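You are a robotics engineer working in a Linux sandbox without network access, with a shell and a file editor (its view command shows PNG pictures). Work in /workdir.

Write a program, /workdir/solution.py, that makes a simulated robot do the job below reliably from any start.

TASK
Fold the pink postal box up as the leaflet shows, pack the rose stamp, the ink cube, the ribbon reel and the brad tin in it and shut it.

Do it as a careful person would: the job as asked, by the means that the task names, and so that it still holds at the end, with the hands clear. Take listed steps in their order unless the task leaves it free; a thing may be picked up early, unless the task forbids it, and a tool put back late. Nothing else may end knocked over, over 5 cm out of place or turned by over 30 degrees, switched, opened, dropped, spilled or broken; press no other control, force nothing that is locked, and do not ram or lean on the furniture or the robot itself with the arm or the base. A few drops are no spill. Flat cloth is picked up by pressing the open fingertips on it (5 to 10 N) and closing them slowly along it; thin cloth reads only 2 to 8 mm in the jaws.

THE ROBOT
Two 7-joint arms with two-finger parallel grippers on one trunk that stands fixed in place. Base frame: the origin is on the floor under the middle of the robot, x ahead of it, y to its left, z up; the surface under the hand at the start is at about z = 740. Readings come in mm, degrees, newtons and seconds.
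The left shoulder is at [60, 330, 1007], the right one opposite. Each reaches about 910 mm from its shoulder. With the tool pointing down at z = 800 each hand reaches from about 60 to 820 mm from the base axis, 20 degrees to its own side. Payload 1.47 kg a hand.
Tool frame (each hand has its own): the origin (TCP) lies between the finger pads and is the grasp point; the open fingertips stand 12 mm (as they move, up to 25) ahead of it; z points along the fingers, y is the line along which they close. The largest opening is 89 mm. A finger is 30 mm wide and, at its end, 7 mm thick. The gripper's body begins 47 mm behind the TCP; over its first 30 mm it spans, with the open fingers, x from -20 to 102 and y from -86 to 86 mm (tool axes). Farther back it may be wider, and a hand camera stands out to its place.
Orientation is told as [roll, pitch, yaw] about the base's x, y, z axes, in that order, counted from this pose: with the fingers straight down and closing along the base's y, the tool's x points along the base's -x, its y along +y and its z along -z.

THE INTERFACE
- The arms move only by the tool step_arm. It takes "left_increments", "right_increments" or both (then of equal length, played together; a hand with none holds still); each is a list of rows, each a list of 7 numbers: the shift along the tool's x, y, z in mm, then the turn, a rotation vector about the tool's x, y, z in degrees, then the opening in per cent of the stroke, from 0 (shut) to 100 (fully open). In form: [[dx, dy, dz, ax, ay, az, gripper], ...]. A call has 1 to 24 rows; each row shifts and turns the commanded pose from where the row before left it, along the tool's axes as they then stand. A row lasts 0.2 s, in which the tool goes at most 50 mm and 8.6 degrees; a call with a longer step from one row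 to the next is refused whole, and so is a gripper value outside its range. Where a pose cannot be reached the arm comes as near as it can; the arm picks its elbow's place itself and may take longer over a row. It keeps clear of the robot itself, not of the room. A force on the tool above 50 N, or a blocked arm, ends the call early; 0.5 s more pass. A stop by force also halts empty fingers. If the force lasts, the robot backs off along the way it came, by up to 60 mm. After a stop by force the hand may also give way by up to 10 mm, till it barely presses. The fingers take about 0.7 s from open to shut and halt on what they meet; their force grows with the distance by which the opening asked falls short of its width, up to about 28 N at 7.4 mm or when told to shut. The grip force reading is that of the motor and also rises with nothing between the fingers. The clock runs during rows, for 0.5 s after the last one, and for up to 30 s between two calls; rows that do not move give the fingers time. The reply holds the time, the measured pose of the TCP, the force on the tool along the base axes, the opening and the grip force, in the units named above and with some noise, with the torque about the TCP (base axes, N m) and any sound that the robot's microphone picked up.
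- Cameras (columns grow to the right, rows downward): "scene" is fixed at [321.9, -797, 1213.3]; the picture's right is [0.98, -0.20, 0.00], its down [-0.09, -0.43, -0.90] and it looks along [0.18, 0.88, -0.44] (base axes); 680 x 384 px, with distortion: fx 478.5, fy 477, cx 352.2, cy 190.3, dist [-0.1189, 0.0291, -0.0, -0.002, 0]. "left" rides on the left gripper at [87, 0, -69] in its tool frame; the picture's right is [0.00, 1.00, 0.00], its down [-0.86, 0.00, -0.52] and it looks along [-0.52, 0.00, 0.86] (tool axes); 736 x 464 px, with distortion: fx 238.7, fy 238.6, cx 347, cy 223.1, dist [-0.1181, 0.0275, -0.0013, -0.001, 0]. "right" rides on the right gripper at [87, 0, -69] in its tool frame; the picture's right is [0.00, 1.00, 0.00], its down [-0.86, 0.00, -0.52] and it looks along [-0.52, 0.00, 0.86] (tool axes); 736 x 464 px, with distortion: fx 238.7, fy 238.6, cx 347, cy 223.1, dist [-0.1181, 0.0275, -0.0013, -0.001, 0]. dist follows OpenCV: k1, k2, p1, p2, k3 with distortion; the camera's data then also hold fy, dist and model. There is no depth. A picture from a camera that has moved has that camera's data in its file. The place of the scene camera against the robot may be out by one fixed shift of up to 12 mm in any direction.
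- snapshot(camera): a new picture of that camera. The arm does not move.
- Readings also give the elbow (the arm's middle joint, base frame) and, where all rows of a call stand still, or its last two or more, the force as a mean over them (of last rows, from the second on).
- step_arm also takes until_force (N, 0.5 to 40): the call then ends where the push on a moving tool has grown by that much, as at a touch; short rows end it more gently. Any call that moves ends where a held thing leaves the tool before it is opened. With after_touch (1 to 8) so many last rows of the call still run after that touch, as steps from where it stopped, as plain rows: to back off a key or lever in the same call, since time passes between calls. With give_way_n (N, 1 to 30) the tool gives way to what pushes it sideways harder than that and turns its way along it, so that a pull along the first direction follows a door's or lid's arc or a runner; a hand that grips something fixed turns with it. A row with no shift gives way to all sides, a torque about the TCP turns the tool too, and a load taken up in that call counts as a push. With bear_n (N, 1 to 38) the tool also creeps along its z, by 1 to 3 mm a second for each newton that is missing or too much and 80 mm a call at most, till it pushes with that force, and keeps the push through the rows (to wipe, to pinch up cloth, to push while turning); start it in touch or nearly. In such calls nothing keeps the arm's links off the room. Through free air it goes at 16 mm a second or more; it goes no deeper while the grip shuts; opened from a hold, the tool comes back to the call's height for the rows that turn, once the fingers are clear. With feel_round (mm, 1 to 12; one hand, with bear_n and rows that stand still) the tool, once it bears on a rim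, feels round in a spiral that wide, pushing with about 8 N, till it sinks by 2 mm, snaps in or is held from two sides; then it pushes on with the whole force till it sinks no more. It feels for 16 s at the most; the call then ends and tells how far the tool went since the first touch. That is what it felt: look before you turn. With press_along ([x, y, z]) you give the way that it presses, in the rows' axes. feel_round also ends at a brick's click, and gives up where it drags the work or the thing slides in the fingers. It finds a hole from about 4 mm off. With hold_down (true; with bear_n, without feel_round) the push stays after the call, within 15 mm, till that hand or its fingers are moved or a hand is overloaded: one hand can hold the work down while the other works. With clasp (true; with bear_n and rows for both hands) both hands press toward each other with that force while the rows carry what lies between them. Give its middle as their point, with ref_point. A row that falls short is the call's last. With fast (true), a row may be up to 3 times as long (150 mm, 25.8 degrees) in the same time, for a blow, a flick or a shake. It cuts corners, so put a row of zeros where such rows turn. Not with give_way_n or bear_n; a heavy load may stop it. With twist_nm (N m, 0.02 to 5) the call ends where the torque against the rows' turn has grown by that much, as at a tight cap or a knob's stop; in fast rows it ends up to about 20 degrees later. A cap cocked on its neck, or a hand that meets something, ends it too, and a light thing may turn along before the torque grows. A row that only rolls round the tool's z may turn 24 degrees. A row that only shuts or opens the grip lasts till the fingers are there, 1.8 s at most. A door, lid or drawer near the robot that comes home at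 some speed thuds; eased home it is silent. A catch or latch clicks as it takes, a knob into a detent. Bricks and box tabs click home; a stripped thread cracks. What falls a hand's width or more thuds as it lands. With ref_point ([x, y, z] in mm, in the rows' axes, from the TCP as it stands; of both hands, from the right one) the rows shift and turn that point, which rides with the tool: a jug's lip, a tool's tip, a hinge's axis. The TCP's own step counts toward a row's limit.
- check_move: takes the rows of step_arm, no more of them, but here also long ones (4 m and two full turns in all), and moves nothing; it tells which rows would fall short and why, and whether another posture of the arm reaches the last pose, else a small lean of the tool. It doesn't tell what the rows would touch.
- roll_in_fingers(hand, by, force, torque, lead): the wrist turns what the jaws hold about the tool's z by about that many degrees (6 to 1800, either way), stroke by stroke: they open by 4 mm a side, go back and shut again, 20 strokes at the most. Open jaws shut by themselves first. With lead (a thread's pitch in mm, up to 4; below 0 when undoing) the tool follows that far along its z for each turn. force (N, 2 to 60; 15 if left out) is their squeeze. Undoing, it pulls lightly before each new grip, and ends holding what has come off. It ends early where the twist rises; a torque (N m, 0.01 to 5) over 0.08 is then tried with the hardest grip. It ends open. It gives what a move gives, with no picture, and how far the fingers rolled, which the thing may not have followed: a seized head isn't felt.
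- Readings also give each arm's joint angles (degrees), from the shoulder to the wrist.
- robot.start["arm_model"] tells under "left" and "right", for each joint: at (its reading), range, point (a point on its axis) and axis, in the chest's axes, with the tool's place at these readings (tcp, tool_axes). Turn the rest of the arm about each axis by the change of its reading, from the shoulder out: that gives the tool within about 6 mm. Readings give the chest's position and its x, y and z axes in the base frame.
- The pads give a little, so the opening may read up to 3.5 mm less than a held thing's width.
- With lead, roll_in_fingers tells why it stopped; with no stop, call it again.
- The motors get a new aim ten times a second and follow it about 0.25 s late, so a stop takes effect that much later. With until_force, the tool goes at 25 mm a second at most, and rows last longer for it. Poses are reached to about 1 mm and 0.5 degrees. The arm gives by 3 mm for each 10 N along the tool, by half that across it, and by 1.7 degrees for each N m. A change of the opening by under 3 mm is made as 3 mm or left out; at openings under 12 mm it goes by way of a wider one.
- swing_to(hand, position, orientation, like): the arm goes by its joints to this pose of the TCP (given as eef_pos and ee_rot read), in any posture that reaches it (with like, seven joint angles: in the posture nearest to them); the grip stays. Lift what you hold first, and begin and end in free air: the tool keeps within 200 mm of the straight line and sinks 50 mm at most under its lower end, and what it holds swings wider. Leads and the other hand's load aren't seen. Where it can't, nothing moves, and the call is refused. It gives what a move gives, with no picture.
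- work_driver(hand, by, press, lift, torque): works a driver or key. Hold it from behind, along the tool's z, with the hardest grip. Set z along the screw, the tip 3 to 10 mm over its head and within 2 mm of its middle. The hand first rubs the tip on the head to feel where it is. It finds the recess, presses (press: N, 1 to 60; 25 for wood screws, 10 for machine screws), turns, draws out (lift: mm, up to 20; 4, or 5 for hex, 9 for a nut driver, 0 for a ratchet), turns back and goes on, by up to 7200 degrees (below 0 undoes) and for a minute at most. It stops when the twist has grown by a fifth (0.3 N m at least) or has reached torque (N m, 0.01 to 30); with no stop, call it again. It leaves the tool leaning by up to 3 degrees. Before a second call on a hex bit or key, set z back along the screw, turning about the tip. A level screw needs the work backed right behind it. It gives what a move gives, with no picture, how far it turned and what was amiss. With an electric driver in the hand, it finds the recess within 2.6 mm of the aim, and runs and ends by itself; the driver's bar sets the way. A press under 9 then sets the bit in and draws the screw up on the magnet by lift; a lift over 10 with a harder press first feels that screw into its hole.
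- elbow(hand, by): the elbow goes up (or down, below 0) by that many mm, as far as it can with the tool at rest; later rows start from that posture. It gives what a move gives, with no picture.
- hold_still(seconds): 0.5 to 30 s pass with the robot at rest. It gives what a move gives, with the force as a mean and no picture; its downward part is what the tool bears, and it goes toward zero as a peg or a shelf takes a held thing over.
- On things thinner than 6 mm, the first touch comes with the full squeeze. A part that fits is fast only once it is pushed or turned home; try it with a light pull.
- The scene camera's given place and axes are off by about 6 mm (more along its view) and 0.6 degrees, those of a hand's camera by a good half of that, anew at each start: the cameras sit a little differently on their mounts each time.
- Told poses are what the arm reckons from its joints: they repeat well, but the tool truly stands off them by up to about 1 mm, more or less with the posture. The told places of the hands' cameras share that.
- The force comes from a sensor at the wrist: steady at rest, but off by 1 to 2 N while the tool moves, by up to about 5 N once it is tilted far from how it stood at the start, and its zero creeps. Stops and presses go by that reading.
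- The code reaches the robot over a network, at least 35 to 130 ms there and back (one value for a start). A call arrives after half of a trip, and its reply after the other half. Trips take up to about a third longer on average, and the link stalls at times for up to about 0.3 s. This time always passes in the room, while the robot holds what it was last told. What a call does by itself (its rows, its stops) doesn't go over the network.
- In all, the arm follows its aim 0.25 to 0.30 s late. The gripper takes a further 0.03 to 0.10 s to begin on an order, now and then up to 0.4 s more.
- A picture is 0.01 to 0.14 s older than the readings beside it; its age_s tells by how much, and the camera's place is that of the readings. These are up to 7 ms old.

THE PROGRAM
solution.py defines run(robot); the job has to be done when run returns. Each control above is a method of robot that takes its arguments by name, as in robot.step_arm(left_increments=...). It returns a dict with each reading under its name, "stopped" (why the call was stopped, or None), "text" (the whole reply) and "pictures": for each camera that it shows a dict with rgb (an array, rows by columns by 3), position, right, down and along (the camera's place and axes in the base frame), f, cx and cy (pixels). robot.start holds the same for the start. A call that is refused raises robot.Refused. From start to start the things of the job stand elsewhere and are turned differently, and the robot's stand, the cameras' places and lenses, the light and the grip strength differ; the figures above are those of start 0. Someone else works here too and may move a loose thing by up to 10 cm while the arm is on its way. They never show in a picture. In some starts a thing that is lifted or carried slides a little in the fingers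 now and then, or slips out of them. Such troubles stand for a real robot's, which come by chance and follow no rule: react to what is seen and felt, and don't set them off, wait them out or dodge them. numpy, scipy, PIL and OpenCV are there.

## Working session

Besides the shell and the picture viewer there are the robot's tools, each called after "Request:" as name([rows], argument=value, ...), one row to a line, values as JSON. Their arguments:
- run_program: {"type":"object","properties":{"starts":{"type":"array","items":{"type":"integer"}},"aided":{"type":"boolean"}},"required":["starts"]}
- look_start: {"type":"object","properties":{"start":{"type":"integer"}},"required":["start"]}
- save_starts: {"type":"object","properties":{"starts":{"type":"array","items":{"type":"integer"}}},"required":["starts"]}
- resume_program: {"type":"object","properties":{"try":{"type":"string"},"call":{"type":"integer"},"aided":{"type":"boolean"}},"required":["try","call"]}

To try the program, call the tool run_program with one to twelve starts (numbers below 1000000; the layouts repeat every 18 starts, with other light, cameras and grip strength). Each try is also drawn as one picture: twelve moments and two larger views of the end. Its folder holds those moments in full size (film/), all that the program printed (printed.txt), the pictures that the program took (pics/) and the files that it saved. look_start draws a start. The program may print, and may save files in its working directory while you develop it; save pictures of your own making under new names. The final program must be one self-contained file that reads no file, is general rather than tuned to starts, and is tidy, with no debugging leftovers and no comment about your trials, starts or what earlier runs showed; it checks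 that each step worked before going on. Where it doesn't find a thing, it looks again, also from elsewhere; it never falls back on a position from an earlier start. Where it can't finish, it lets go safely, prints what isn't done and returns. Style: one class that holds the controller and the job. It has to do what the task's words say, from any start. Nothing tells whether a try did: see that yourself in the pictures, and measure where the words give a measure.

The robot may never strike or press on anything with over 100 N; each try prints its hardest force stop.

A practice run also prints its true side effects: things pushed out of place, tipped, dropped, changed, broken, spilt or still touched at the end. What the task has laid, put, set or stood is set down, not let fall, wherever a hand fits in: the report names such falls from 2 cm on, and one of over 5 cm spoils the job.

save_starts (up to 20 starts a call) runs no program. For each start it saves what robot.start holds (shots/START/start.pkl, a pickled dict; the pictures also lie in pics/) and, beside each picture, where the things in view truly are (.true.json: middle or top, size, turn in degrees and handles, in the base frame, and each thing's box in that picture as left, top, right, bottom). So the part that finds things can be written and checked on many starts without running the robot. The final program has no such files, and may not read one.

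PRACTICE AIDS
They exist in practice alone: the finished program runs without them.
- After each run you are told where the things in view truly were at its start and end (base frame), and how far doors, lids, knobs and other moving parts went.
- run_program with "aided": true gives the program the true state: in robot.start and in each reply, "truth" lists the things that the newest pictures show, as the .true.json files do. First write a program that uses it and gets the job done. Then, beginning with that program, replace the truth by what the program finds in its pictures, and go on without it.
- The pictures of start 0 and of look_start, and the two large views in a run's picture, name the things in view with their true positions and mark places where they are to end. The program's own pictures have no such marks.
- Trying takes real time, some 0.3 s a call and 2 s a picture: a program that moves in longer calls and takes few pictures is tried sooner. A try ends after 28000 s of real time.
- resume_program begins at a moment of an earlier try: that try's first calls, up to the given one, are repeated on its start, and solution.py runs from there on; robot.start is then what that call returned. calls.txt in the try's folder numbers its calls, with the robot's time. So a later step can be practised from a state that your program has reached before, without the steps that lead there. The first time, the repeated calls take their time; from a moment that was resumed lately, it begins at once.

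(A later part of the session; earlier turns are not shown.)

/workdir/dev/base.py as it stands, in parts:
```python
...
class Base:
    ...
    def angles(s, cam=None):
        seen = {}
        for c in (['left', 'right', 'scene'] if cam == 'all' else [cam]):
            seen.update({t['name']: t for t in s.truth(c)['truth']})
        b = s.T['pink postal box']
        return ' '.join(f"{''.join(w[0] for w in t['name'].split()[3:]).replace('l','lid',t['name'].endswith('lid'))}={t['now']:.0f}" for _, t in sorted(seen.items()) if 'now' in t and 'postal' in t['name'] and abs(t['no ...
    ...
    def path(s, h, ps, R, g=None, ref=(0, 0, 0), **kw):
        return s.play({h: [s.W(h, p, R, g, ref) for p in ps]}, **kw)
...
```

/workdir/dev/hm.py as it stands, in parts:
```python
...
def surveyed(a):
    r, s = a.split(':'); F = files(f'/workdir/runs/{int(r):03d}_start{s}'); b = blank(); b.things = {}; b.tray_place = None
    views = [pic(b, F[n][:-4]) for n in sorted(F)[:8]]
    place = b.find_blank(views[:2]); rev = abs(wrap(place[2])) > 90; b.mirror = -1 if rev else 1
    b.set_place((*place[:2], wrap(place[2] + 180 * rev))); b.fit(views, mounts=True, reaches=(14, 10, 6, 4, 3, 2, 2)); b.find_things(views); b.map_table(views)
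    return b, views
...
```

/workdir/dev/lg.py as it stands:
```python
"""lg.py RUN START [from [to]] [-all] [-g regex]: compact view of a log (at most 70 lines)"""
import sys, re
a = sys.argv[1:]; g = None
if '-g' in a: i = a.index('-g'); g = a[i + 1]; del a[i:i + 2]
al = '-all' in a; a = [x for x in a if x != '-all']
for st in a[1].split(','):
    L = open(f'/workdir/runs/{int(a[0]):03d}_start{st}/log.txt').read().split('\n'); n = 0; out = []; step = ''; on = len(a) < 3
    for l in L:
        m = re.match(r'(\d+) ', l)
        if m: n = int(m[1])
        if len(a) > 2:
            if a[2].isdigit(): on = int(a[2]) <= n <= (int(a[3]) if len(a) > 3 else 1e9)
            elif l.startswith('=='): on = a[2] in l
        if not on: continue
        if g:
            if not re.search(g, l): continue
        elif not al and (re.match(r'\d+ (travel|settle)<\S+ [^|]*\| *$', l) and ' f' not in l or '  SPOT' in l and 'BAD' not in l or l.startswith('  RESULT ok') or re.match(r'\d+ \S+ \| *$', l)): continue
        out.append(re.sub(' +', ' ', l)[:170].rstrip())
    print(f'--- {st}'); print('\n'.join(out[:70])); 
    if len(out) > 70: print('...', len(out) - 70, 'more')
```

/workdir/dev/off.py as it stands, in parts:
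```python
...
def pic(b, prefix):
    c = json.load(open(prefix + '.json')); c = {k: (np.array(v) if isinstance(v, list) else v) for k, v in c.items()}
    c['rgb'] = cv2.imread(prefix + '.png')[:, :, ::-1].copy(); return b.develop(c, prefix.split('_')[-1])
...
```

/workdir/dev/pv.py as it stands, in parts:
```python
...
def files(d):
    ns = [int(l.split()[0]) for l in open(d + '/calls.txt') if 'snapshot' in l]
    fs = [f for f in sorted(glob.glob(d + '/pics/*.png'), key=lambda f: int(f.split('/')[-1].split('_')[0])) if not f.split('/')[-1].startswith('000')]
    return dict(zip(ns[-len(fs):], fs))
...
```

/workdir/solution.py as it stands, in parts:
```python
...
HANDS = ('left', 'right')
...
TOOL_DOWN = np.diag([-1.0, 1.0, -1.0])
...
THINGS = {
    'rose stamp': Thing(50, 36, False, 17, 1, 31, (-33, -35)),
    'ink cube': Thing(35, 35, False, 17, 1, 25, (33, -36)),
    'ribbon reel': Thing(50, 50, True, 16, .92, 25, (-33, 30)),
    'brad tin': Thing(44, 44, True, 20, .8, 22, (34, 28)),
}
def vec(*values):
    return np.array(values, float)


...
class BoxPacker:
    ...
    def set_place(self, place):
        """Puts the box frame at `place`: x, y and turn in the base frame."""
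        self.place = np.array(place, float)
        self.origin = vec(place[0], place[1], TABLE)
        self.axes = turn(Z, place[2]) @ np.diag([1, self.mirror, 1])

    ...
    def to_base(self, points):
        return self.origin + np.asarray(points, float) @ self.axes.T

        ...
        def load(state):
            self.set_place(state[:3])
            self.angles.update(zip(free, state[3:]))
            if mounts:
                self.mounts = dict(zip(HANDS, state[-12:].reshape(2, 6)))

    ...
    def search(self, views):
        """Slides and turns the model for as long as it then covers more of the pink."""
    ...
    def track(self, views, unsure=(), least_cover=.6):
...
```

```bash
cd /workdir; ls runs/085_start110 | head; cat runs/085_start110/printed.txt; wc -l runs/085_start110/calls.txt; tail -260 runs/085_start110/calls.txt | cut -c1-150 | head -100; ls runs/085_start110/pics | tail -60 | tr '\n' ' '; cat dev/pv.py; cat dev/off.py
```

```text
calls.txt
film
film.png
pics
printed.txt
solution.py
Stopped: could not shut the lid. Not done: shut the lid.
539 runs/085_start110/calls.txt
280 467.8 s hold_still
281 470.0 s step_arm
282 471.5 s step_arm
283 472.7 s step_arm
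284 478.2 s step_arm
285 479.8 s step_arm
286 480.5 s step_arm
287 480.6 s snapshot
288 480.7 s snapshot
289 483.7 s step_arm
290 484.4 s step_arm
291 488.8 s step_arm
292 489.6 s step_arm
293 490.7 s step_arm
294 492.5 s step_arm
295 496.4 s step_arm
296 501.0 s hold_still
297 502.9 s step_arm
298 504.7 s step_arm
299 505.7 s step_arm
300 507.8 s step_arm
301 511.3 s swing_to
302 514.7 s step_arm
303 515.4 s step_arm
304 515.5 s snapshot
305 515.6 s snapshot
306 517.1 s step_arm
307 518.5 s step_arm
308 520.0 s step_arm
309 523.1 s step_arm
310 526.1 s step_arm
311 526.9 s step_arm
312 526.9 s snapshot
313 528.6 s step_arm
314 529.3 s step_arm
315 530.8 s step_arm
316 532.6 s step_arm
317 534.9 s step_arm
318 535.9 s step_arm
319 537.0 s step_arm
320 537.8 s step_arm
321 539.3 s step_arm
322 541.0 s step_arm
323 541.8 s step_arm
324 543.5 s step_arm
325 545.1 s step_arm
326 550.2 s step_arm
327 553.8 s step_arm
328 554.6 s step_arm
329 554.6 s snapshot
330 554.7 s snapshot
331 558.3 s step_arm
332 559.1 s step_arm
333 559.1 s snapshot
334 559.2 s snapshot
335 567.4 s step_arm
336 568.7 s swing_to
337 570.8 s step_arm
338 571.6 s step_arm
339 571.8 s snapshot
340 573.3 s step_arm
341 574.1 s step_arm
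342 575.6 s step_arm
343 577.3 s step_arm
344 578.9 s step_arm
345 580.6 s step_arm
346 583.0 s step_arm
347 583.7 s step_arm
348 584.9 s step_arm
349 587.3 s step_arm
350 588.6 s step_arm
351 590.0 s step_arm
352 591.9 s step_arm
353 592.6 s step_arm
354 592.7 s snapshot
355 595.8 s step_arm
356 596.7 s step_arm
357 596.7 s snapshot
358 598.2 s step_arm
359 599.0 s step_arm
360 600.5 s step_arm
361 603.0 s step_arm
362 604.4 s step_arm
363 605.4 s step_arm
364 608.0 s step_arm
365 608.7 s step_arm
366 609.9 s step_arm
367 612.3 s step_arm
368 613.7 s step_arm
369 615.0 s step_arm
370 616.8 s step_arm
371 617.5 s step_arm
372 617.6 s snapshot
373 621.0 s step_arm
374 621.8 s step_arm
375 621.8 s snapshot
376 623.7 s step_arm
377 624.5 s step_arm
378 626.0 s step_arm
379 628.5 s step_arm
460_right.json 460_right.png 461_right.json 461_right.png 464_right.json 464_right.png 467_left.json 467_left.png 468_right.json 468_right.png 475_left.json 475_left.png 476_right.json 476_right.png 489_left.json 489_left.png 490_right.json 490_right.png 493_left.json 493_left.png 494_right.json 494_right.png 498_left.json 498_left.png 499_right.json 499_right.png 505_left.json 505_left.png 506_right.json 506_right.png 520_left.json 520_left.png 521_right.json 521_right.png 525_left.json 525_left.png 526_right.json 526_right.png 531_right.json 531_right.png 557_left.json 557_left.png 558_right.json 558_right.png 561_left.json 561_left.png 562_right.json 562_right.png 565_left.json 565_left.png 566_right.json 566_right.png 573_left.json 573_left.png 574_right.json 574_right.png 584_left.json 584_left.png 585_right.json 585_right.png """pv.py out.png RUN:START:CALL[:x0,y0,x1,y1] ... : montage of the program's pictures by call number"""
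import sys, glob, cv2, numpy as np
def files(d):
    ns = [int(l.split()[0]) for l in open(d + '/calls.txt') if 'snapshot' in l]
    fs = [f for f in sorted(glob.glob(d + '/pics/*.png'), key=lambda f: int(f.split('/')[-1].split('_')[0])) if not f.split('/')[-1].startswith('000')]
    return dict(zip(ns[-len(fs):], fs))
if __name__ == '__main__':
    ims = []
    for a in sys.argv[2:]:
        p = a.split(':'); im = cv2.imread(files(f'/workdir/runs/{int(p[0]):03d}_start{p[1]}')[int(p[2])])
        if len(p) > 3: x0, y0, x1, y1 = map(int, p[3].split(',')); im = im[y0:y1, x0:x1]
        im = cv2.resize(im, (600, 380), interpolation=cv2.INTER_CUBIC); cv2.putText(im, ':'.join(p[:3]), (5, 18), 0, .6, (0, 255, 255), 1); ims.append(im)
    if len(ims) > 1:
        ims += [ims[0] * 0] * (len(ims) % 2); ims = [np.vstack([np.hstack(ims[i:i + 2]) for i in range(0, len(ims), 2)])]
    cv2.imwrite(sys.argv[1], ims[0])
"""offline helpers: build the class from src without a robot"""
import sys, glob, json, pickle, numpy as np, cv2
np.set_printoptions(suppress=True, precision=2, linewidth=220)
sys.path.insert(0, '/workdir/dev')
from reach import lay
def source():
    fs = sorted(glob.glob('/workdir/src/[a-z]_*.py'))
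    return ''.join(open(f).read() for f in fs)
ns = {}
src = source()
if 'class ' not in src: src = src.replace("PANELS = cut_pattern()\n\n\n", "PANELS = cut_pattern()\nclass BoxPacker:\n    pass\n")
exec(compile(src, 'job', 'exec'), ns); globals().update({k: v for k, v in ns.items() if not k.startswith('__')})
def blank(mirror=1):
    b = BoxPacker.__new__(BoxPacker); b.mirror = mirror; b.angles = dict.fromkeys(PANELS, 0.); b.mounts = {h: np.zeros(6) for h in HANDS}
    b.whites = {}; b.edges = {n: b.panel_edges(n) for n in PANELS}; return b
PIV = {'right side': (-81.5, 0), 'left side': (81.5, 0), 'front wall': (0, 81.5), 'wall top': (0, 132.6), 'inner wall': (0, 139.4), 'back wall': (0, -81.5), 'lid': (0, -132.6), 'lid flap': (0, -285.5)}
def true_place(T):
    """least squares pose (unmirrored yaw) from the flat blank's rounded pivots"""
    P = np.array([(0, 0)] + [p for n, p in PIV.items() if 'pink postal box ' + n in T]); Q = np.array([T['pink postal box']['centre'][:2]] + [T['pink postal box ' + n]['pivot'][:2] for n in PIV if 'pink postal box ' + n in T])
    p, q = P - P.mean(0), Q - Q.mean(0); a = np.arctan2((p[:, 0] * q[:, 1] - p[:, 1] * q[:, 0]).sum(), (p * q).sum())
    return np.array([*(Q.mean(0) - turn(Z, np.degrees(a))[:2, :2] @ P.mean(0)), np.degrees(a)])
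def overlay(b, v, reach=3, scale=1):
    im = cv2.resize(v['rgb'][:, :, ::-1], None, fx=scale, fy=scale, interpolation=cv2.INTER_CUBIC).copy()
    P = lambda p: tuple(int(round((c + .5) * scale - .5)) for c in p)
    for p in b.borders(v)[2]: cv2.circle(im, P(p), scale // 2, (255, 0, 0), -1)
    for p in b.match(v, reach)[2]: cv2.circle(im, P(p), scale // 2, (0, 255, 0), -1)
    return im
def pic(b, prefix):
    c = json.load(open(prefix + '.json')); c = {k: (np.array(v) if isinstance(v, list) else v) for k, v in c.items()}
    c['rgb'] = cv2.imread(prefix + '.png')[:, :, ::-1].copy(); return b.develop(c, prefix.split('_')[-1])
def survey(k, run='060'):
    b = blank(); vs = [b.develop(v, v['hand']) for v in pickle.load(open(f'/workdir/runs/{run}_start{k}/views.pkl', 'rb'))]
    b.set_place(b.find_blank(vs[:2])); n = b.fit(vs, mounts=True, reaches=(14, 10, 6, 4, 3, 2, 2)); return b, vs, n
```

View /workdir/runs/085_start110/film.png

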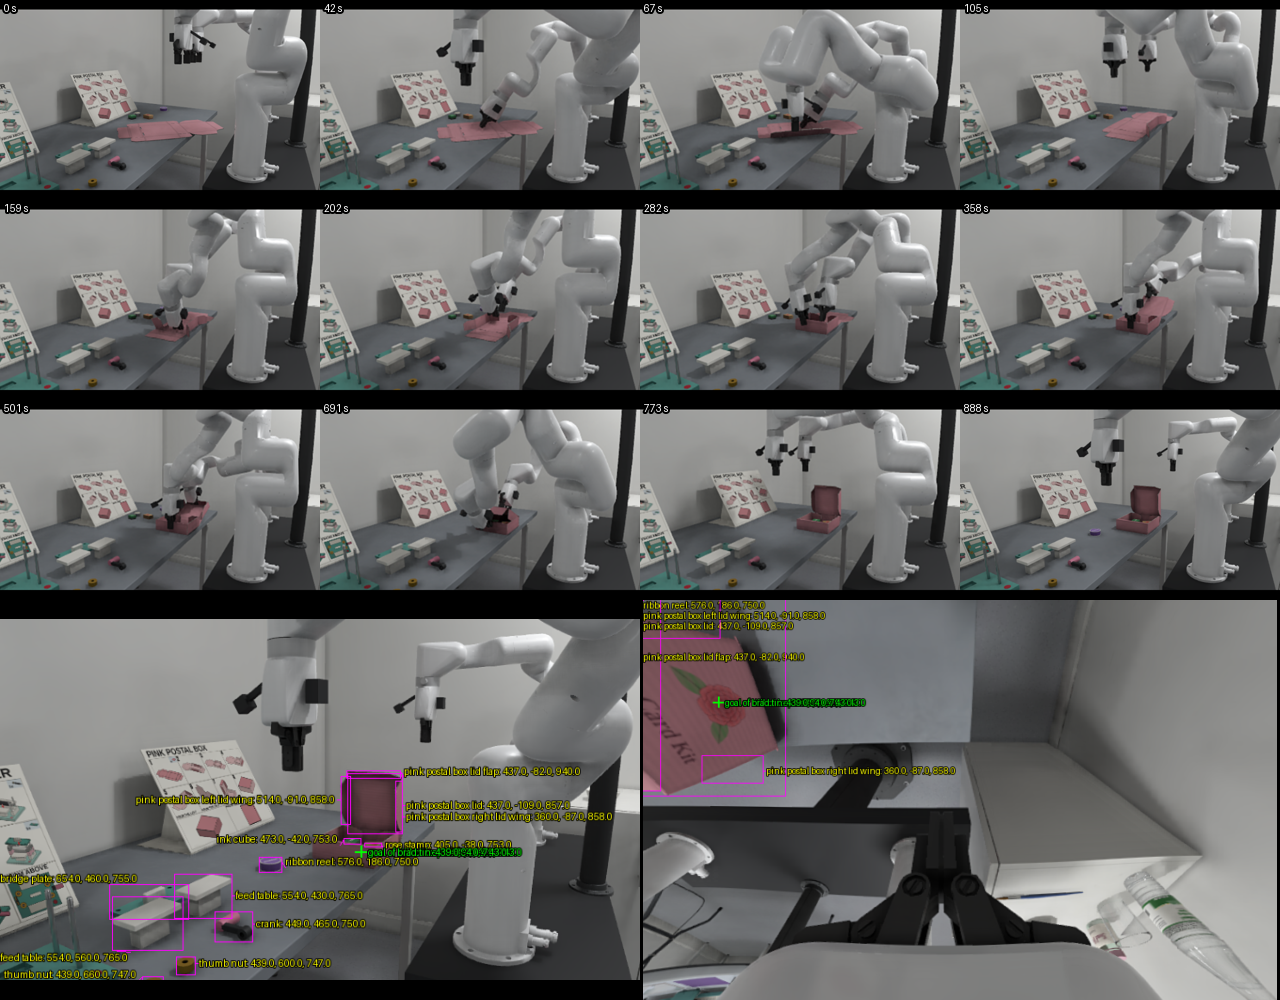

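```bash
cd /workdir; tail -160 runs/085_start110/calls.txt | awk '{printf "%s:%s:%s  ", $1,$2,substr($4,1,5)} END{print ""}'; python3 - <<'E'
import sys; sys.path.insert(0,'dev')
from pv import files
f=files('/workdir/runs/085_start110')
print([(k,v.split('/')[-1]) for k,v in f.items() if k>385])
E
```

```text
380:630.1:step_  381:631.0:step_  382:633.2:step_  383:634.0:step_  384:636.5:step_  385:637.2:step_  386:638.4:step_  387:640.9:step_  388:642.3:step_  389:643.7:step_  390:645.4:step_  391:646.2:step_  392:646.2:snaps  393:649.9:step_  394:650.7:step_  395:650.7:snaps  396:652.3:step_  397:653.0:step_  398:654.6:step_  399:657.1:step_  400:658.6:step_  401:659.6:step_  402:660.9:step_  403:661.9:elbow  404:662.7:step_  405:665.0:step_  406:665.8:step_  407:667.1:step_  408:669.4:step_  409:670.8:step_  410:672.1:step_  411:673.5:step_  412:674.3:step_  413:674.3:snaps  414:674.5:snaps  415:676.3:step_  416:677.1:step_  417:677.1:snaps  418:680.2:step_  419:681.0:step_  420:681.0:snaps  421:681.1:snaps  422:683.4:step_  423:687.2:step_  424:688.9:step_  425:691.0:step_  426:693.3:step_  427:693.4:snaps  428:693.5:snaps  429:695.6:step_  430:697.1:step_  431:699.9:step_  432:700.6:step_  433:702.9:step_  434:704.6:step_  435:705.4:step_  436:707.0:step_  437:709.3:step_  438:711.9:step_  439:715.5:step_  440:716.2:step_  441:716.3:snaps  442:716.3:snaps  443:719.8:step_  444:720.5:step_  445:720.6:snaps  446:720.7:snaps  447:731.5:step_  448:732.2:step_  449:732.3:snaps  450:732.4:snaps  451:734.7:step_  452:738.2:step_  453:739.8:step_  454:742.0:step_  455:744.3:step_  456:744.4:snaps  457:744.4:snaps  458:746.0:step_  459:747.5:step_  460:749.8:step_  461:750.5:step_  462:752.9:step_  463:754.5:step_  464:755.3:step_  465:756.8:step_  466:759.4:step_  467:762.0:step_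  468:765.1:swing  469:768.6:step_  470:769.4:step_  471:769.5:snaps  472:769.5:snaps  473:773.0:step_  474:773.7:step_  475:773.8:snaps  476:774.0:snaps  477:785.0:step_  478:788.2:swing  479:793.0:step_  480:793.7:step_  481:793.8:snaps  482:796.0:step_  483:796.7:step_  484:797.5:step_  485:799.2:step_  486:800.8:step_  487:801.7:step_  488:804.7:step_  489:805.8:elbow  490:806.5:step_  491:807.8:step_  492:810.3:step_  493:811.7:step_  494:813.2:step_  495:814.5:step_  496:817.8:step_  497:818.5:step_  498:820.1:step_  499:820.9:step_  500:822.4:step_  501:823.8:step_  502:829.2:step_  503:830.3:step_  504:834.0:step_  505:834.8:step_  506:834.9:snaps  507:835.0:snaps  508:838.5:step_  509:839.3:step_  510:839.3:snaps  511:839.4:snaps  512:849.6:step_  513:850.4:step_  514:850.5:snaps  515:850.5:snaps  516:852.8:step_  517:856.4:step_  518:857.9:step_  519:860.6:step_  520:862.1:step_  521:862.2:snaps  522:862.3:snaps  523:863.7:step_  524:865.3:step_  525:868.2:step_  526:869.3:step_  527:870.8:step_  528:874.3:hold_  529:876.0:step_  530:877.5:step_  531:878.3:step_  532:878.4:snaps  533:878.4:snaps  534:879.9:step_  535:881.5:step_  536:882.2:step_  537:883.8:step_  538:886.2:step_  539:888.3:step_  
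[(392, '438_right.png'), (395, '441_right.png'), (413, '460_right.png'), (414, '461_right.png'), (417, '464_right.png'), (420, '467_left.png'), (421, '468_right.png'), (427, '475_left.png'), (428, '476_right.png'), (441, '489_left.png'), (442, '490_right.png'), (445, '493_left.png'), (446, '494_right.png'), (449, '498_left.png'), (450, '499_right.png'), (456, '505_left.png'), (457, '506_right.png'), (471, '520_left.png'), (472, '521_right.png'), (475, '525_left.png'), (476, '526_right.png'), (481, '531_right.png'), (506, '557_left.png'), (507, '558_right.png'), (510, '561_left.png'), (511, '562_right.png'), (514, '565_left.png'), (515, '566_right.png'), (521, '573_left.png'), (522, '574_right.png'), (532, '584_left.png'), (533, '585_right.png')]
```

```bash
cd /workdir; python3 dev/pv.py /tmp/a.png 85:110:420 85:110:421 85:110:427 85:110:428 85:110:441 85:110:446
```

```text
(no output)
```

View /tmp/a.png

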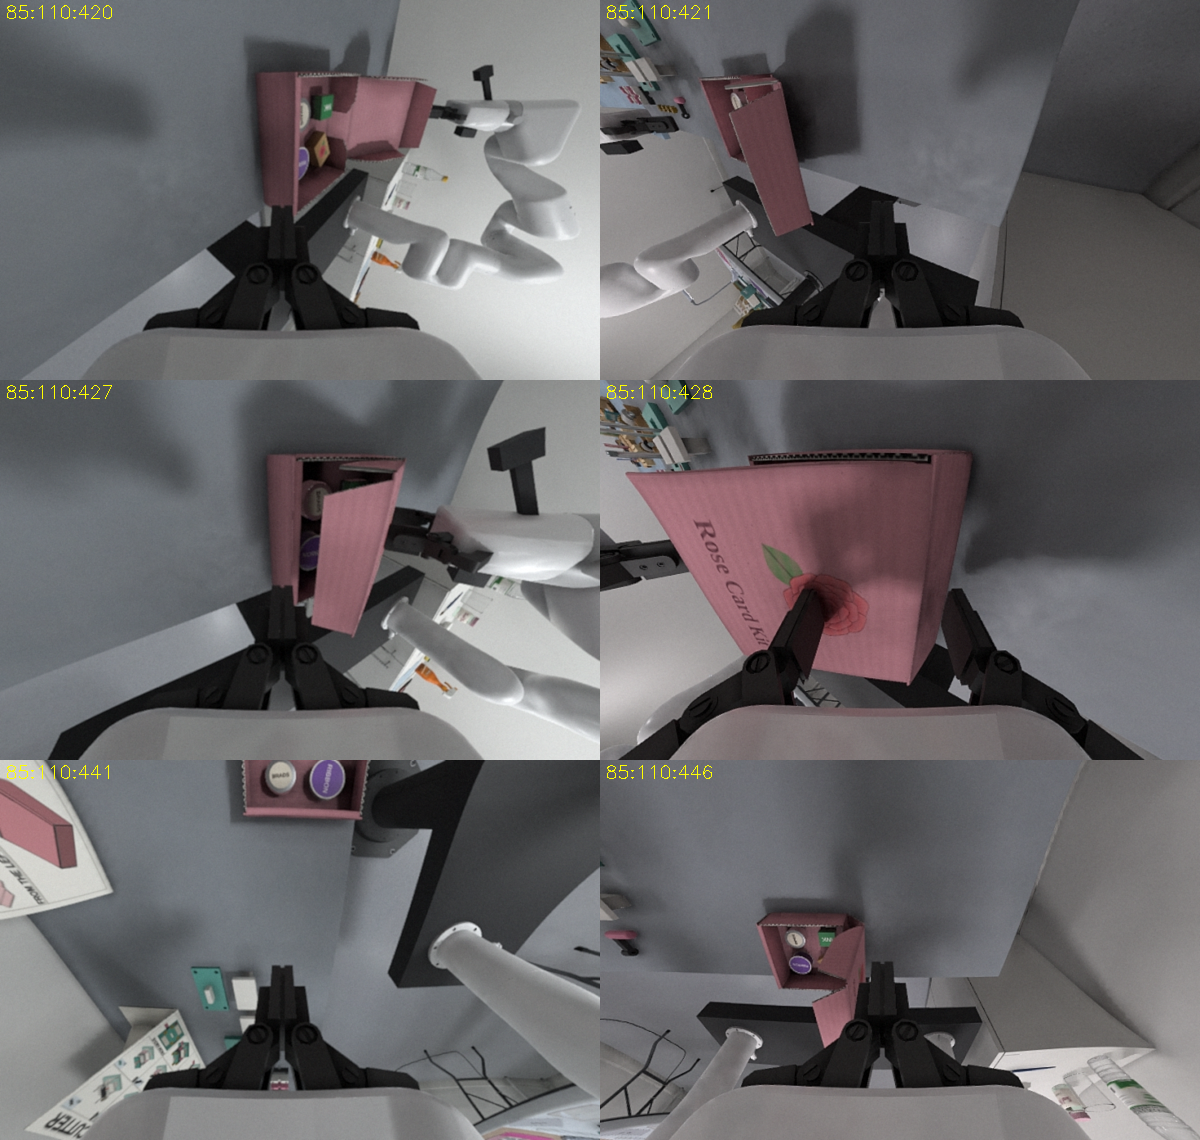

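```bash
cd /workdir; for s in 111 112 113 114 115 116 118 119; do echo "== $s"; tail -130 runs/085_start$s/calls.txt | awk '{c=substr($4,1,2); if(c=="st")c="."; else if(c=="sn")c="S"; else if (c=="ho") c="H"; else if (c=="sw") c="W"; else c="E"; if (NR==1) printf "%s ",$1; printf "%s", c} END{print " " $1}'; done; cat dev/build.py dev/hooks.py; cat dev/hm.py | head -40
```

```text
== 111
304 ...H......SS.......H.....SS......S..............S.E.S..............S..S................S...S..............S..SS.....SS......H...SS 433
== 112
301 ..H......SS.......H.....SS......S..S..............S..S..............S...S..............S..S................S..SS.....SS.....H...SS 430
== 113
406 S.....SS......H...SS..SS......SS.........W.W..SS..SS..SS..............SS..SS..SS.....SS..........W..SS..SS..SS.....SS.....H..W..SS 535
== 114
285 ...SS.......H.....SS......S..............S...S..............S..S................S..S................SS..S..SS.....SS......H..W..SS 414
== 115
278 ......SS.......H.....SS......S..............S..S..............S...S................S..S................S..SS.....SS.......H..W..SS 407
== 116
343 ...SS.......H.....SS......S..............S..S..............S...S................S..S................SS..S..SS.....SS......H..W..SS 472
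== 118
374 ...........S..S................SS..S..SS.....SS.....H...SS..SS.....SS.....H..W..SS..SS..............SS..SS..SS.....SS.....H..W..SS 503
== 119
336 ..SS.......H.....SS......S..............S...S................S..S..............S..S................SS..S.E.SS.....SS......H..W..SS 465
"""build.py [final] [aid=1] [until=word] [tries=n] [resume=RUN_DIR:word]"""
import sys, glob, pickle, base64, zlib
src = ''.join(open(f).read() for f in sorted(glob.glob('/workdir/src/[a-z]_*.py')))
o = dict(a.split('=', 1) if '=' in a else (a, 1) for a in sys.argv[1:])
if 'final' not in o:
    c = dict(aid=int(o.get('aid', 0)), until=o.get('until'), tries=int(o.get('tries', 9)), state=None, film=o.get('film'), trip=[(t.rsplit('#')[0], int(t.rsplit('#')[1])) for t in o.get('trip', '').split(',') if t])
    if 'resume' in o:
        d, w = o['resume'].split(':'); S = pickle.load(open(f'/workdir/runs/{d}/states.pkl', 'rb')); k = [k for k in S if w in k][0]
        c.update({'from': k, 'state': base64.b64encode(zlib.compress(pickle.dumps(S[k]))).decode()}); print('resume', d, 'call', S[k][0], k)
    src += f'\n\nCONFIG = {c!r}\n' + open('/workdir/dev/hooks.py').read()
if 'extra' in o: src += open(o['extra']).read()
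open('/workdir/solution.py', 'w').write(src); compile(src, 'solution.py', 'exec')


# ================================================================== development hooks
import sys, pickle, base64, zlib, time, traceback
np.set_printoptions(suppress=True, precision=1, linewidth=250)
class Counted:
    def __init__(s, robot): s.r, s.n, s.start, s.Refused, s.truth, s.fresh = robot, 0, robot.start, robot.Refused, {}, {}; s.note(robot.start)
    def note(s, reply):
        s.fresh = {t['name'].replace('pink postal box', '').strip() or 'box': t for t in reply.get('truth', [])}; s.truth.update(s.fresh)
    def __getattr__(s, name):
        def call(**k):
            if LAST.pop('pending', None): raise RuntimeError('test trip')
            s.n += 1; reply = getattr(s.r, name)(**k); s.note(reply); return reply
        return call
class Done(BaseException): pass
class Dev(BoxPacker):
    def names(s):
        a, b = ('right', 'left')[::s.mirror]
        m = {'front': 'front wall', 'rim': 'wall top', 'inner': 'inner wall', 'back': 'back wall', 'lid': 'lid', 'flap': 'lid flap'}
        for mine, theirs in (('near', a), ('far', b)):
            m.update({mine: theirs + ' side', mine + ' wing': theirs + ' lid wing', mine + ' back ear': theirs + ' back ear', mine + ' front ear': theirs + ' front ear'})
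        return m
    def true_state(s, T):
        ang = {m: T[t]['now'] for m, t in s.names().items() if t in T}; b = T.get('box')
        return (vec(*b['centre'][:2], wrap(b['yaw'] - 180 * (s.mirror > 0))) if b else None), ang
    @staticmethod
    def short(n): return {'front': 'fw', 'rim': 'wt', 'inner': 'iw', 'back': 'bw', 'lid': 'lid', 'flap': 'fl', 'near': 'N', 'far': 'F'}.get(n) or n[0].upper() + ''.join(w[0] for w in n.split()[1:])
    def out(s, *a): print(*a, file=LOG, flush=True)
    def where(s):
        f, names = sys._getframe(2), []
        while f:
            if f.f_code.co_name not in ('move', 'go', 'take', 'attempt', 'work', 'run', 'look', 'track', '<module>', 'logged', 'check_arrival') and f.f_globals is globals(): names.append(f'{f.f_code.co_name}:{f.f_lineno}')
            f = f.f_back
        return '<'.join([names[0].split(':')[0], names[1]]) if len(names) > 1 and names[0].split(':')[0] in ('travel', 'lower', 'wait', 'grip', 'settle', 'withdraw') else ''.join(names[:1])
    def take(s, reply):
        r = BoxPacker.take(s, reply); place, ang = s.true_state(s.robot.fresh); b = s.robot.fresh.get('box'); hs = []
        for c, h in (('F', s.front_hand), ('K', s.back_hand)):
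            v = np.r_[s.tip(h), s.force(h), s.pose(h).gap]
            if abs(v - LAST.get(c, 1e9)).max() > 1.2: LAST[c] = v; hs.append(c + ','.join(f'{x:.1f}' for x in v[:3]) + (' f' + ','.join(f'{x:.0f}' for x in v[3:6]) if abs(v[3:6]).max() > 1.4 else '') + (f' g{v[6]:.0f}' if v[6] > 14 else f" g{v[6]:.1f}/{reply[h + '_finger_force']:.0f}" if v[6] > 1 else ''))
        ch = [f"{s.short(n)}{a:.{int('wing' in n)}f}" for n, a in ang.items() if abs(a - LAST.get(n, 0)) > (.5 if 'wing' in n else 1.4) and not LAST.update({n: a})]
        if b and abs(np.r_[place, b['tilt'] or b['centre'][2] - 741] - LAST.get('box', 1e9)).max() > 1.1: LAST['box'] = np.r_[place, b['tilt'] or b['centre'][2] - 741]; ch.append('@' + ','.join(f'{x:.0f}' for x in LAST['box']) + (f" z{b['centre'][2]:.0f}" if b['centre'][2] > 742 else ''))
        s.out(f"{s.robot.n} {s.where()}", *hs, '|', *ch, str(reply.get('heard', ''))[:40], ('STOP ' + ('touch' if 'as was asked' in r else r[8:80])) if r else '')
        print(s.robot.n, round(reply['t']), s.where(), *(np.round(reply[f'{h}_joint angles']).astype(int).tolist() for h in HANDS), file=JOINTS)
        for h in HANDS:
            q = reply[f'{h}_joint angles']
            if (abs(q[6]) > 171 or abs(q[4]) > 171 or abs(q[1]) > 112 or q[3] < 15) and LAST.get(h) != round(q[6] / 4): LAST[h] = round(q[6] / 4); s.out('   LIMIT', h, q)
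        if CONFIG['film'] and re.match(CONFIG['film'], s.where()): s.robot.snapshot(camera=s.front_hand)
        for i, (rx, k) in enumerate(CONFIG['trip']):
            if re.match(rx, s.where()):
                LAST['trip', i] = LAST.get(('trip', i), 0) + 1
                if LAST['trip', i] == k: LAST['pending'] = True
        return r
    def check_arrival(s, *hands):
        aims = dict(s.told)
        try: BoxPacker.check_arrival(s, *hands)
        except RuntimeError:
            for h in hands:
                s.out('   SHORT', h, s.to_box(aims[h].position), s.to_box(s.pose(h).position), s.now[f'{h}_joint angles'])
            s.out('   TEXT', ' / '.join(l for l in s.now['text'].split('\n') if not re.match(r'(t|left_[a-z_ ]*|right_[a-z_ ]*|chest [a-z]*|truth):', l))[:400]); raise
    def snap(s, hand):
        v = BoxPacker.snap(s, hand); v['n'] = s.robot.n; v['truth'] = dict(s.robot.fresh); return v
    def state(s): return {k: v for k, v in s.__dict__.items() if k not in ('robot', 'edges', 'now')}
    def track(s, views, unsure=(), least=.6):
        T = {k: t for v in views for k, t in v['truth'].items()}; place, ang = s.true_state(T)
        rec = dict(pics=[(v['n'], v['hand']) for v in views], unsure=unsure, mirror=s.mirror, mounts=s.mounts, whites=s.whites, place=s.place.copy(), angles=dict(s.angles), creased=list(s.loose), true_place=place, true_angles=ang, where=s.where())
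        LOOKS.append(rec); err = ''; t0 = time.process_time()
        try: BoxPacker.track(s, views, unsure, least)
        except RuntimeError as e:
            err = str(e)
            if not CONFIG['aid']: s.out('  LOOK failed'); raise
        s.out(f"  LOOK {s.robot.n} cover {s.cover(views):.2f} cpu {time.process_time() - t0:.1f} err {s.place - place if place is not None else None}", ' '.join(f"{s.short(n)}{s.angles[n]:.0f}" + (f"({s.angles[n] - ang[n]:+.0f})" if n in ang else '') for n in s.loose if n in unsure or n in ang and abs(s.angles[n] - ang[n]) > 2.5), err)
        if CONFIG['aid']:
            if place is not None and (abs(s.place - place) > (2.5, 2.5, 1.5)).any(): s.set_place(place); s.out('  OVERRIDE place')
            for n, a in ang.items():
                if abs(s.angles[n] - a) > 4 and n in s.loose: s.angles[n] = a; s.out('  OVERRIDE', n)
    def spot(s, name, views, *a, **k):
        r = BoxPacker.spot(s, name, views, *a, **k); t = {k: t for v in views for k, t in v['truth'].items()}.get(name)
        s.out(f'  SPOT {s.robot.n} {name} {r}', *([t['centre'], t['yaw'], 'tilt', t['tilt']] if t else []), 'BAD' if t and (r is None or np.hypot(*(r[:2] - t['centre'][:2])) > 6) else ''); return r
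    def choose_place(s):
        r = BoxPacker.choose_place(s); s.out('  PLACE', r, 'edge', s.table_edge, 'from', s.place); return r
    def back_off(s):
        s.out('  BACKOFF'); BoxPacker.back_off(s)
    def attempt(s, what, step, *args):
        if CONFIG['until'] and CONFIG['until'] in what: raise Done
        STATES[what] = (s.robot.n, pickle.dumps(Dev.plain(s.state()))); s.out(f'== {what} call {s.robot.n}'); res = []
        def logged(*a):
            if len(res) >= CONFIG['tries']: raise Done
            try: ok = step(*a)
            except Exception as e: res.append(f'!{str(e)[:70]}'); s.out('  SNAG', e); raise
            res.append('ok' if ok else 'no'); s.out('  RESULT', res[-1]); return ok
        try: BoxPacker.attempt(s, what, logged, *args)
        finally:
            if res != ['ok']: print(what, f'[{STATES[what][0]}-{s.robot.n}]', res)
    @staticmethod
    def plain(d):
        d = dict(d); d['told'] = {h: tuple(p) for h, p in d['told'].items()}; d['way_back'] = None; return d
    def unwind(s, hand):
        if not CONFIG['state'] or STATES: BoxPacker.unwind(s, hand); s.out('  UNWIND', hand, s.now[f'{hand}_joint angles'][:3])
    def steps(s):
        steps = BoxPacker.steps(s)
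        return steps[[st[0] for st in steps].index(CONFIG['from']):] if CONFIG['state'] else steps
def run(robot):
    global LOG, LOOKS, STATES, LAST, JOINTS
    LOG, LOOKS, STATES, LAST, JOINTS = open('log.txt', 'w'), [], {}, {}, open('joints.txt', 'w', buffering=1); r = Counted(robot)
    if CONFIG['state']:
        n, st = pickle.loads(zlib.decompress(base64.b64decode(CONFIG['state']))); st = pickle.loads(st); r.start = dict(r.start, arm_model=st['arm_model']); r.n = n
    b = Dev(r)
    if CONFIG['state']: b.__dict__.update(st); b.told = {h: Pose(*p) for h, p in b.told.items()}
    try: b.work()
    except Done: pass
    except Exception: print(traceback.format_exc()[-900:])
    finally:
        pickle.dump(LOOKS, open('looks.pkl', 'wb')); pickle.dump(STATES, open('states.pkl', 'wb'))
        print('end', r.n, 'calls', round(b.now['t']), 's', ' '.join(f'{b.short(n)}{a:.0f}' for n, a in b.true_state(r.truth)[1].items() if abs(a) > .6))
"""hm.py out.png RUN:START ... : clutter height maps from recorded surveys"""
import sys, os; sys.path.insert(0, '/workdir/dev')
os.environ['OMP_NUM_THREADS'] = os.environ['OPENBLAS_NUM_THREADS'] = '1'
from off import *
from pv import files
from multiprocessing import Pool
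def surveyed(a):
    r, s = a.split(':'); F = files(f'/workdir/runs/{int(r):03d}_start{s}'); b = blank(); b.things = {}; b.tray_place = None
    views = [pic(b, F[n][:-4]) for n in sorted(F)[:8]]
    place = b.find_blank(views[:2]); rev = abs(wrap(place[2])) > 90; b.mirror = -1 if rev else 1
    b.set_place((*place[:2], wrap(place[2] + 180 * rev))); b.fit(views, mounts=True, reaches=(14, 10, 6, 4, 3, 2, 2)); b.find_things(views); b.map_table(views)
    return b, views
def one(a):
    b, views = surveyed(a); im = np.full((105, 180, 3), 40, np.uint8)
    ij = lambda p: (104 - int((p[0] - 100) / 8), 179 - int((p[1] + 720) / 8))
    col = cv2.applyColorMap(np.arange(256, dtype=np.uint8)[None], cv2.COLORMAP_JET)[0]
    for p in b.clutter: im[ij(p)] = col[min(255, int(p[2] - TABLE))]
    for p in b.things.values(): cv2.circle(im, ij(p)[::-1], 3, (255, 255, 255), -1)
    im = cv2.resize(im, None, fx=1.8, fy=1.8, interpolation=cv2.INTER_NEAREST); cv2.putText(im, a, (220, 180), 0, .5, (0, 255, 255), 1); return im
if __name__ == '__main__':
    ims = Pool(8).map(one, sys.argv[2:]); ims += [ims[0] * 0] * (-len(ims) % 4)
    cv2.imwrite(sys.argv[1], np.vstack([np.hstack(ims[i:i + 4]) for i in range(0, len(ims), 4)]))
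```

```bash
cd /workdir; python3 - <<'E'
import sys; sys.path.insert(0,'dev')
from pv import files
for s in (113,118):
    f=files(f'/workdir/runs/085_start{s}')
    print(s,[k for k,v in f.items() if k>400])
E
python3 dev/pv.py /tmp/a.png 85:113:412 85:113:424 85:113:425 85:118:420 85:118:430 85:118:431
```

```text
113 [402, 405, 406, 412, 413, 424, 425, 428, 429, 436, 437, 452, 453, 456, 457, 460, 461, 476, 477, 480, 481, 484, 485, 491, 492, 506, 507, 510, 511, 514, 515, 521, 522, 534, 535]
118 [405, 406, 409, 412, 413, 419, 420, 430, 431, 434, 435, 441, 442, 454, 455, 458, 459, 474, 475, 478, 479, 482, 483, 489, 490, 502, 503]
```

View /tmp/a.png

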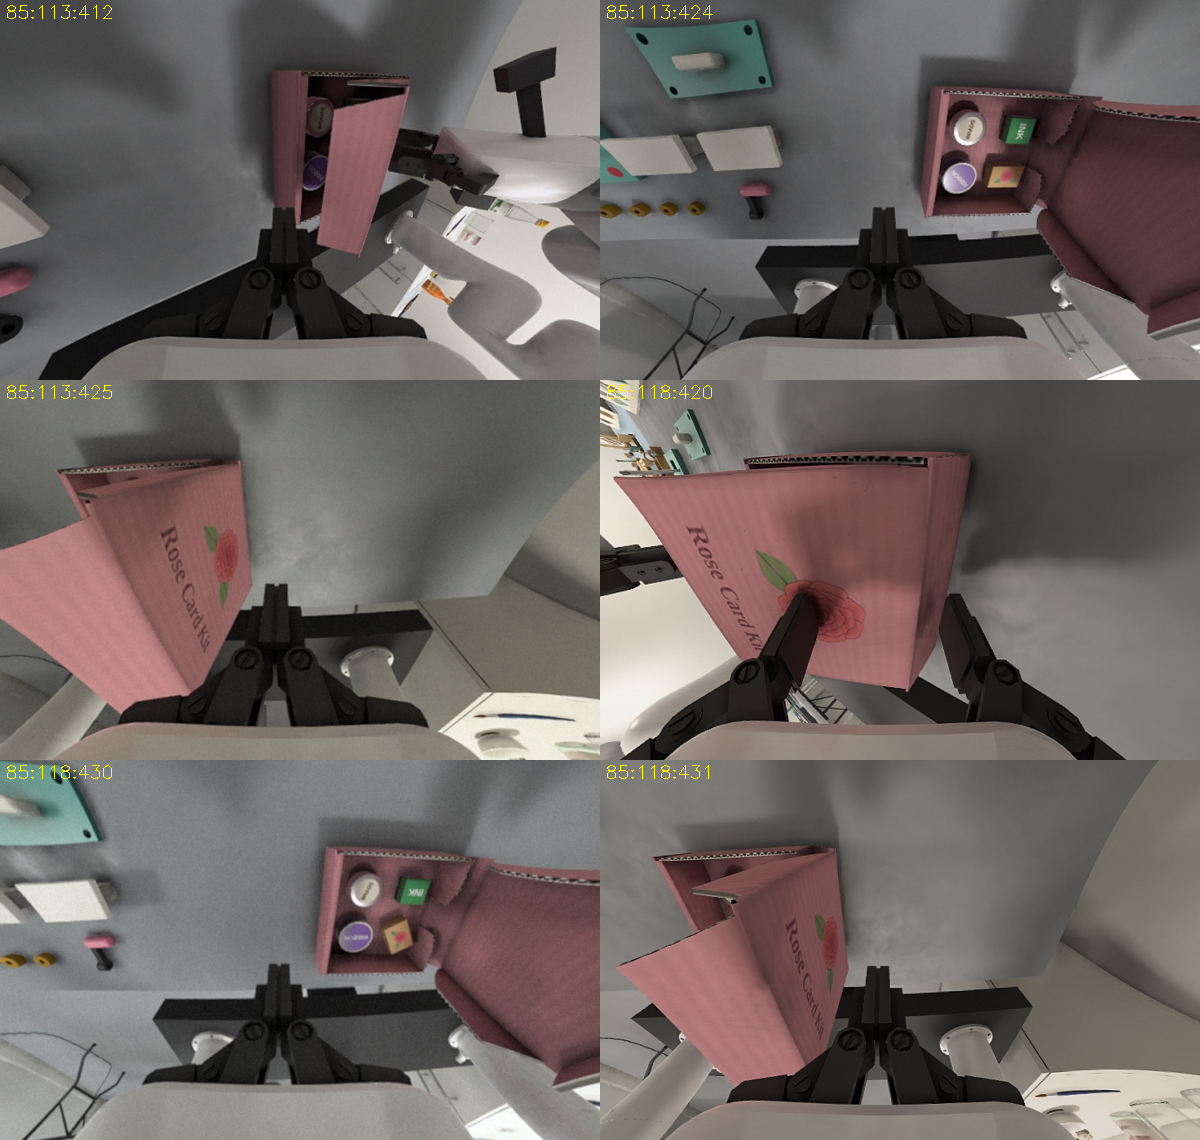

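```bash
cd /workdir
cat > dev/mk.py <<'E'
"""mk.py RUN:START:CALL ... : extra file (dev/x_states.py) with states for resuming final tries at the shut; CALL = step before the first look"""
import sys, os; sys.path.insert(0, '/workdir/dev')
from hm import *
import base64, zlib
def state(a):
    r, s, n = a.split(':'); n = int(n); d = f'/workdir/runs/{int(r):03d}_start{s}'; F = files(d)
    b, _ = surveyed(f'{r}:{s}')
    st = pickle.loads(pickle.load(open('/workdir/runs/084_start2/states.pkl', 'rb'))['shut the lid'][1])
    b.angles, b.loose = dict(st['angles']), list(st['loose']); b.set_place(st['place'])
    views = [pic(b, F[k][:-4]) for k in (n + 1, n + 2)]
    b.search(views); b.track(views, ('back',))
    st.update({k: getattr(b, k) for k in ('mounts', 'whites', 'clutter', 'table_edge', 'angles', 'place', 'origin', 'axes')}, tray_place=b.place)
    st['things'] = {k: vec(*b.to_base((*THINGS[k].berth, 0))[:2], b.place[2]) for k in THINGS}
    t = float([l.split()[1] for l in open(d + '/calls.txt') if l.split()[0] == str(n)][0])
    print(a, t, b.place, {k: round(b.angles[k], 1) for k in b.loose})
    return t, base64.b64encode(zlib.compress(pickle.dumps((n, pickle.dumps(st))))).decode()
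if __name__ == '__main__':
    S = dict(Pool(4).map(state, sys.argv[1:]))
    open('/workdir/dev/x_states.py', 'w').write(f'''
XS = {S!r}
run0 = run
def run(robot):
    n, st = pickle.loads(zlib.decompress(base64.b64decode(XS[min(XS, key=lambda t: abs(t - robot.start['t']))]))); st = pickle.loads(st)
    r = robot.start
    st['told'] = {{h: (vec(*r[h + '_eef_pos']), Rotation.from_euler('xyz', r[h + '_ee_rot'], degrees=True).as_matrix() @ TOOL_DOWN, 0) for h in HANDS}}
    st['tare'] = {{h: vec(*r[h + '_wrist_force']) for h in HANDS}}
    CONFIG.update({{'from': 'shut the lid', 'state': base64.b64encode(zlib.compress(pickle.dumps((n, pickle.dumps(st)))))}})
    run0(robot)
''')
E
python3 dev/mk.py 85:110:419 85:113:404 85:118:411; python3 dev/build.py tries=1 extra=dev/x_states.py; cp solution.py /tmp/s.py; ls runs/085_start110/solution.py; cp runs/085_start110/solution.py dev/final_085.py; python3 dev/lg.py 84 2 shut | cut -c1-200
```

```text
85:118:411 666.0 [407.01  -0.28  -3.26] {'back': np.float64(35.8), 'lid': np.float64(-11.6), 'far wing': np.float64(92.0), 'flap': np.float64(64.7), 'near wing': np.float64(100.8)}
85:113:404 653.0 [415.36  -0.13  -3.29] {'back': np.float64(36.0), 'lid': np.float64(-9.3), 'far wing': np.float64(92.0), 'flap': np.float64(64.7), 'near wing': np.float64(101.3)}
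85:110:419 681.0 [440.12   4.01  -1.87] {'back': np.float64(32.3), 'lid': np.float64(-2.7), 'far wing': np.float64(92.0), 'flap': np.float64(63.6), 'near wing': np.float64(94.9)}
runs/085_start110/solution.py
--- 2
== shut the lid call 409
 LOOK 413 cover 0.91 cpu 0.5 err [ 1.6 -1.7 -0.2] bw32 lid-5(-5)
414 shut:1387 F0.7,87.5,34.5 K-0.4,-258.9,61.6 |
415 shut:1389 K0.5,-62.5,105.6 f0,-2,1 | bw90 lid20
416 shut:1392 F0.8,88.0,34.8 f0,2,0 K0.5,-74.1,74.3 f0,-2,0 g82 | lid26 @440,0,-2,2 z744
417 press:1380 K0.4,-54.0,61.6 f-0,-2,1 g75 | lid61 @439,1,-2,0
418 shut:1394 F0.0,141.6,116.7 K0.3,-53.8,61.6 f1,-0,1 g75 | @440,6,-2,0
 LOOK 420 cover 0.94 cpu 0.5 err [-0.9 -0.6 -0.3] lid61(+2)
421 shut:1398 F0.7,89.0,129.8 K0.3,-55.6,63.2 g75 | lid54 @437,14,-2,0
422 shut:1399 F0.8,63.8,108.6 f-0,4,2 K0.4,-55.6,63.3 f0,-2,2 g75 | bw83 lid64 fl101 @437,12,-2,0
423 press:1380 F0.5,74.9,58.9 f1,4,1 K0.1,-52.6,53.2 f-0,-5,0 g72 | bw86 lid82 @438,4,-2,0
424 shut:1404 F-0.3,103.6,104.7 K0.5,-50.7,53.8 g72 | fl92 @438,8,-2,0 STOP in row 2 (right hand): the held thing left the tool; the commanded pose
426 shut:1405 K0.3,-49.9,45.7 f-0,-1,2 g69 | lid92 fl87 Nw92.6
428 shut:1407 K0.3,-98.3,114.9 g69 |
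429 park:398 K-42.9,-407.7,266.0 |
 UNWIND right [31.3, -37.0, -33.4]
 LOOK 434 cover 0.94 cpu 0.9 err [ 0.3 -0.8 0.1] bw87(-0) lid93(+1)
```

Request:
resume_program(try="085_start110", call=419, aided=true)

```text
start 110: the program ran to its end; ended at 719 s after 25 calls; force stops 0; side effects: none; picture: runs/086_start110/film.png
truly, at the start (base frame, mm): pink postal box middle [513.0, 88.0, 741.0], turned 131.0 degrees; rose stamp middle [665.0, -80.0, 750.0], turned -15.0 degrees; pink postal box inside top [511.0, 87.0, 743.0], turned 131.0 degrees; ink cube middle [741.0, -27.0, 750.0], turned 69.0 degrees; ribbon reel middle [673.0, -290.0, 750.0], turned 68.0 degrees; brad tin middle [750.0, -93.0, 750.0], turned -173.0 degrees; pink postal box right back ear middle [362.0, 99.0, 741.0], turned to 0.0 degrees (shut 90.0, open 0.0); pink postal box left lid wing middle [416.0, -124.0, 741.0], turned to 0.0 degrees (shut 90.0, open 0.0); pink postal box right side middle [442.0, 169.0, 741.0], turned to 0.0 degrees (shut 90.0, open 0.0); pink postal box back wall middle [432.0, 18.0, 741.0], turned to -0.0 degrees (shut 90.0, open 0.0); pink postal box right lid wing middle [289.0, 22.0, 741.0], turned to 0.0 degrees (shut 90.0, open 0.0); pink postal box left back ear middle [502.0, -62.0, 741.0], turned to 0.0 degrees (shut 90.0, open 0.0); pink postal box lid middle [355.0, -49.0, 741.0], turned to -0.0 degrees (shut 90.0, open 0.0); pink postal box lid flap middle [281.0, -113.0, 741.0], turned to -0.0 degrees (shut 90.0, open 0.0); pink postal box right front ear middle [523.0, 240.0, 741.0], turned to -0.0 degrees (shut 90.0, open 0.0); pink postal box front wall middle [593.0, 159.0, 741.0], turned to -0.0 degrees (shut 90.0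, open 0.0)
truly, at the end (base frame, mm): pink postal box wall top middle [439.0, 95.0, 793.0], turned to 89.6 degrees (shut 90.0, open 0.0); pink postal box front wall middle [439.0, 98.0, 767.0], turned to 89.4 degrees (shut 90.0, open 0.0); pink postal box back wall middle [435.0, -66.0, 767.0], turned to 87.6 degrees (shut 90.0, open 0.0); pink postal box inner wall middle [439.0, 91.0, 767.0], turned to 89.6 degrees (shut 90.0, open 0.0); pink postal box lid flap middle [439.0, 87.0, 768.0], turned to 86.1 degrees (shut 90.0, open 0.0); pink postal box lid middle [437.0, 9.0, 791.0], turned to 93.7 degrees (shut 90.0, open 0.0); pink postal box left lid wing middle [514.0, 11.0, 771.0], turned to 91.1 degrees (shut 90.0, open 0.0); pink postal box left side middle [518.0, 15.0, 767.0], turned to 91.3 degrees (shut 90.0, open 0.0); pink postal box right side middle [356.0, 18.0, 767.0], turned to 91.3 degrees (shut 90.0, open 0.0); feed table middle [554.0, 430.0, 765.0], turned -90.0 degrees; crank middle [449.0, 465.0, 750.0], turned 0.0 degrees; bridge plate middle [654.0, 460.0, 755.0], turned -90.0 degrees; feed table middle [554.0, 560.0, 765.0], turned -90.0 degrees
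truly, parts that move: pink postal box right back ear turns from 90 (shut) to 0 (open) degrees: 0 at the start, -68 to 156.8 on the way, 89.5 at the end; pink postal box left lid wing turns from 90 (shut) to 0 (open) degrees: 0 at the start, 0 to 154.4 on the way, 91.1 at the end; pink postal box right side turns from 90 (shut) to 0 (open) degrees: 0 at the start, 0 to 157.7 on the way, 91.3 at the end; pink postal box back wall turns from 90 (shut) to 0 (open) degrees: -0 at the start, -1.3 to 90.5 on the way, 87.6 at the end; pink postal box right lid wing turns from 90 (shut) to 0 (open) degrees: 0 at the start, -0.3 to 156.3 on the way, 92.2 at the end; pink postal box left back ear turns from 90 (shut) to 0 (open) degrees: 0 at the start, -75.2 to 156.7 on the way, 89.5 at the end; pink postal box lid turns from 90 (shut) to 0 (open) degrees: -0 at the start, -4.2 to 93.7 on the way, 93.7 at the end; pink postal box lid flap turns from 90 (shut) to 0 (open) degrees: -0 at the start, -49.5 to 113.8 on the way, 86.1 at the end
The box is folded, packed and shut.
end 444 calls 719 s fw89 wt90 iw90 bw88 lid94 fl86 N91 Nw92 Nbe90 Nfe90 F91 Fw91 Fbe90 Ffe90
```

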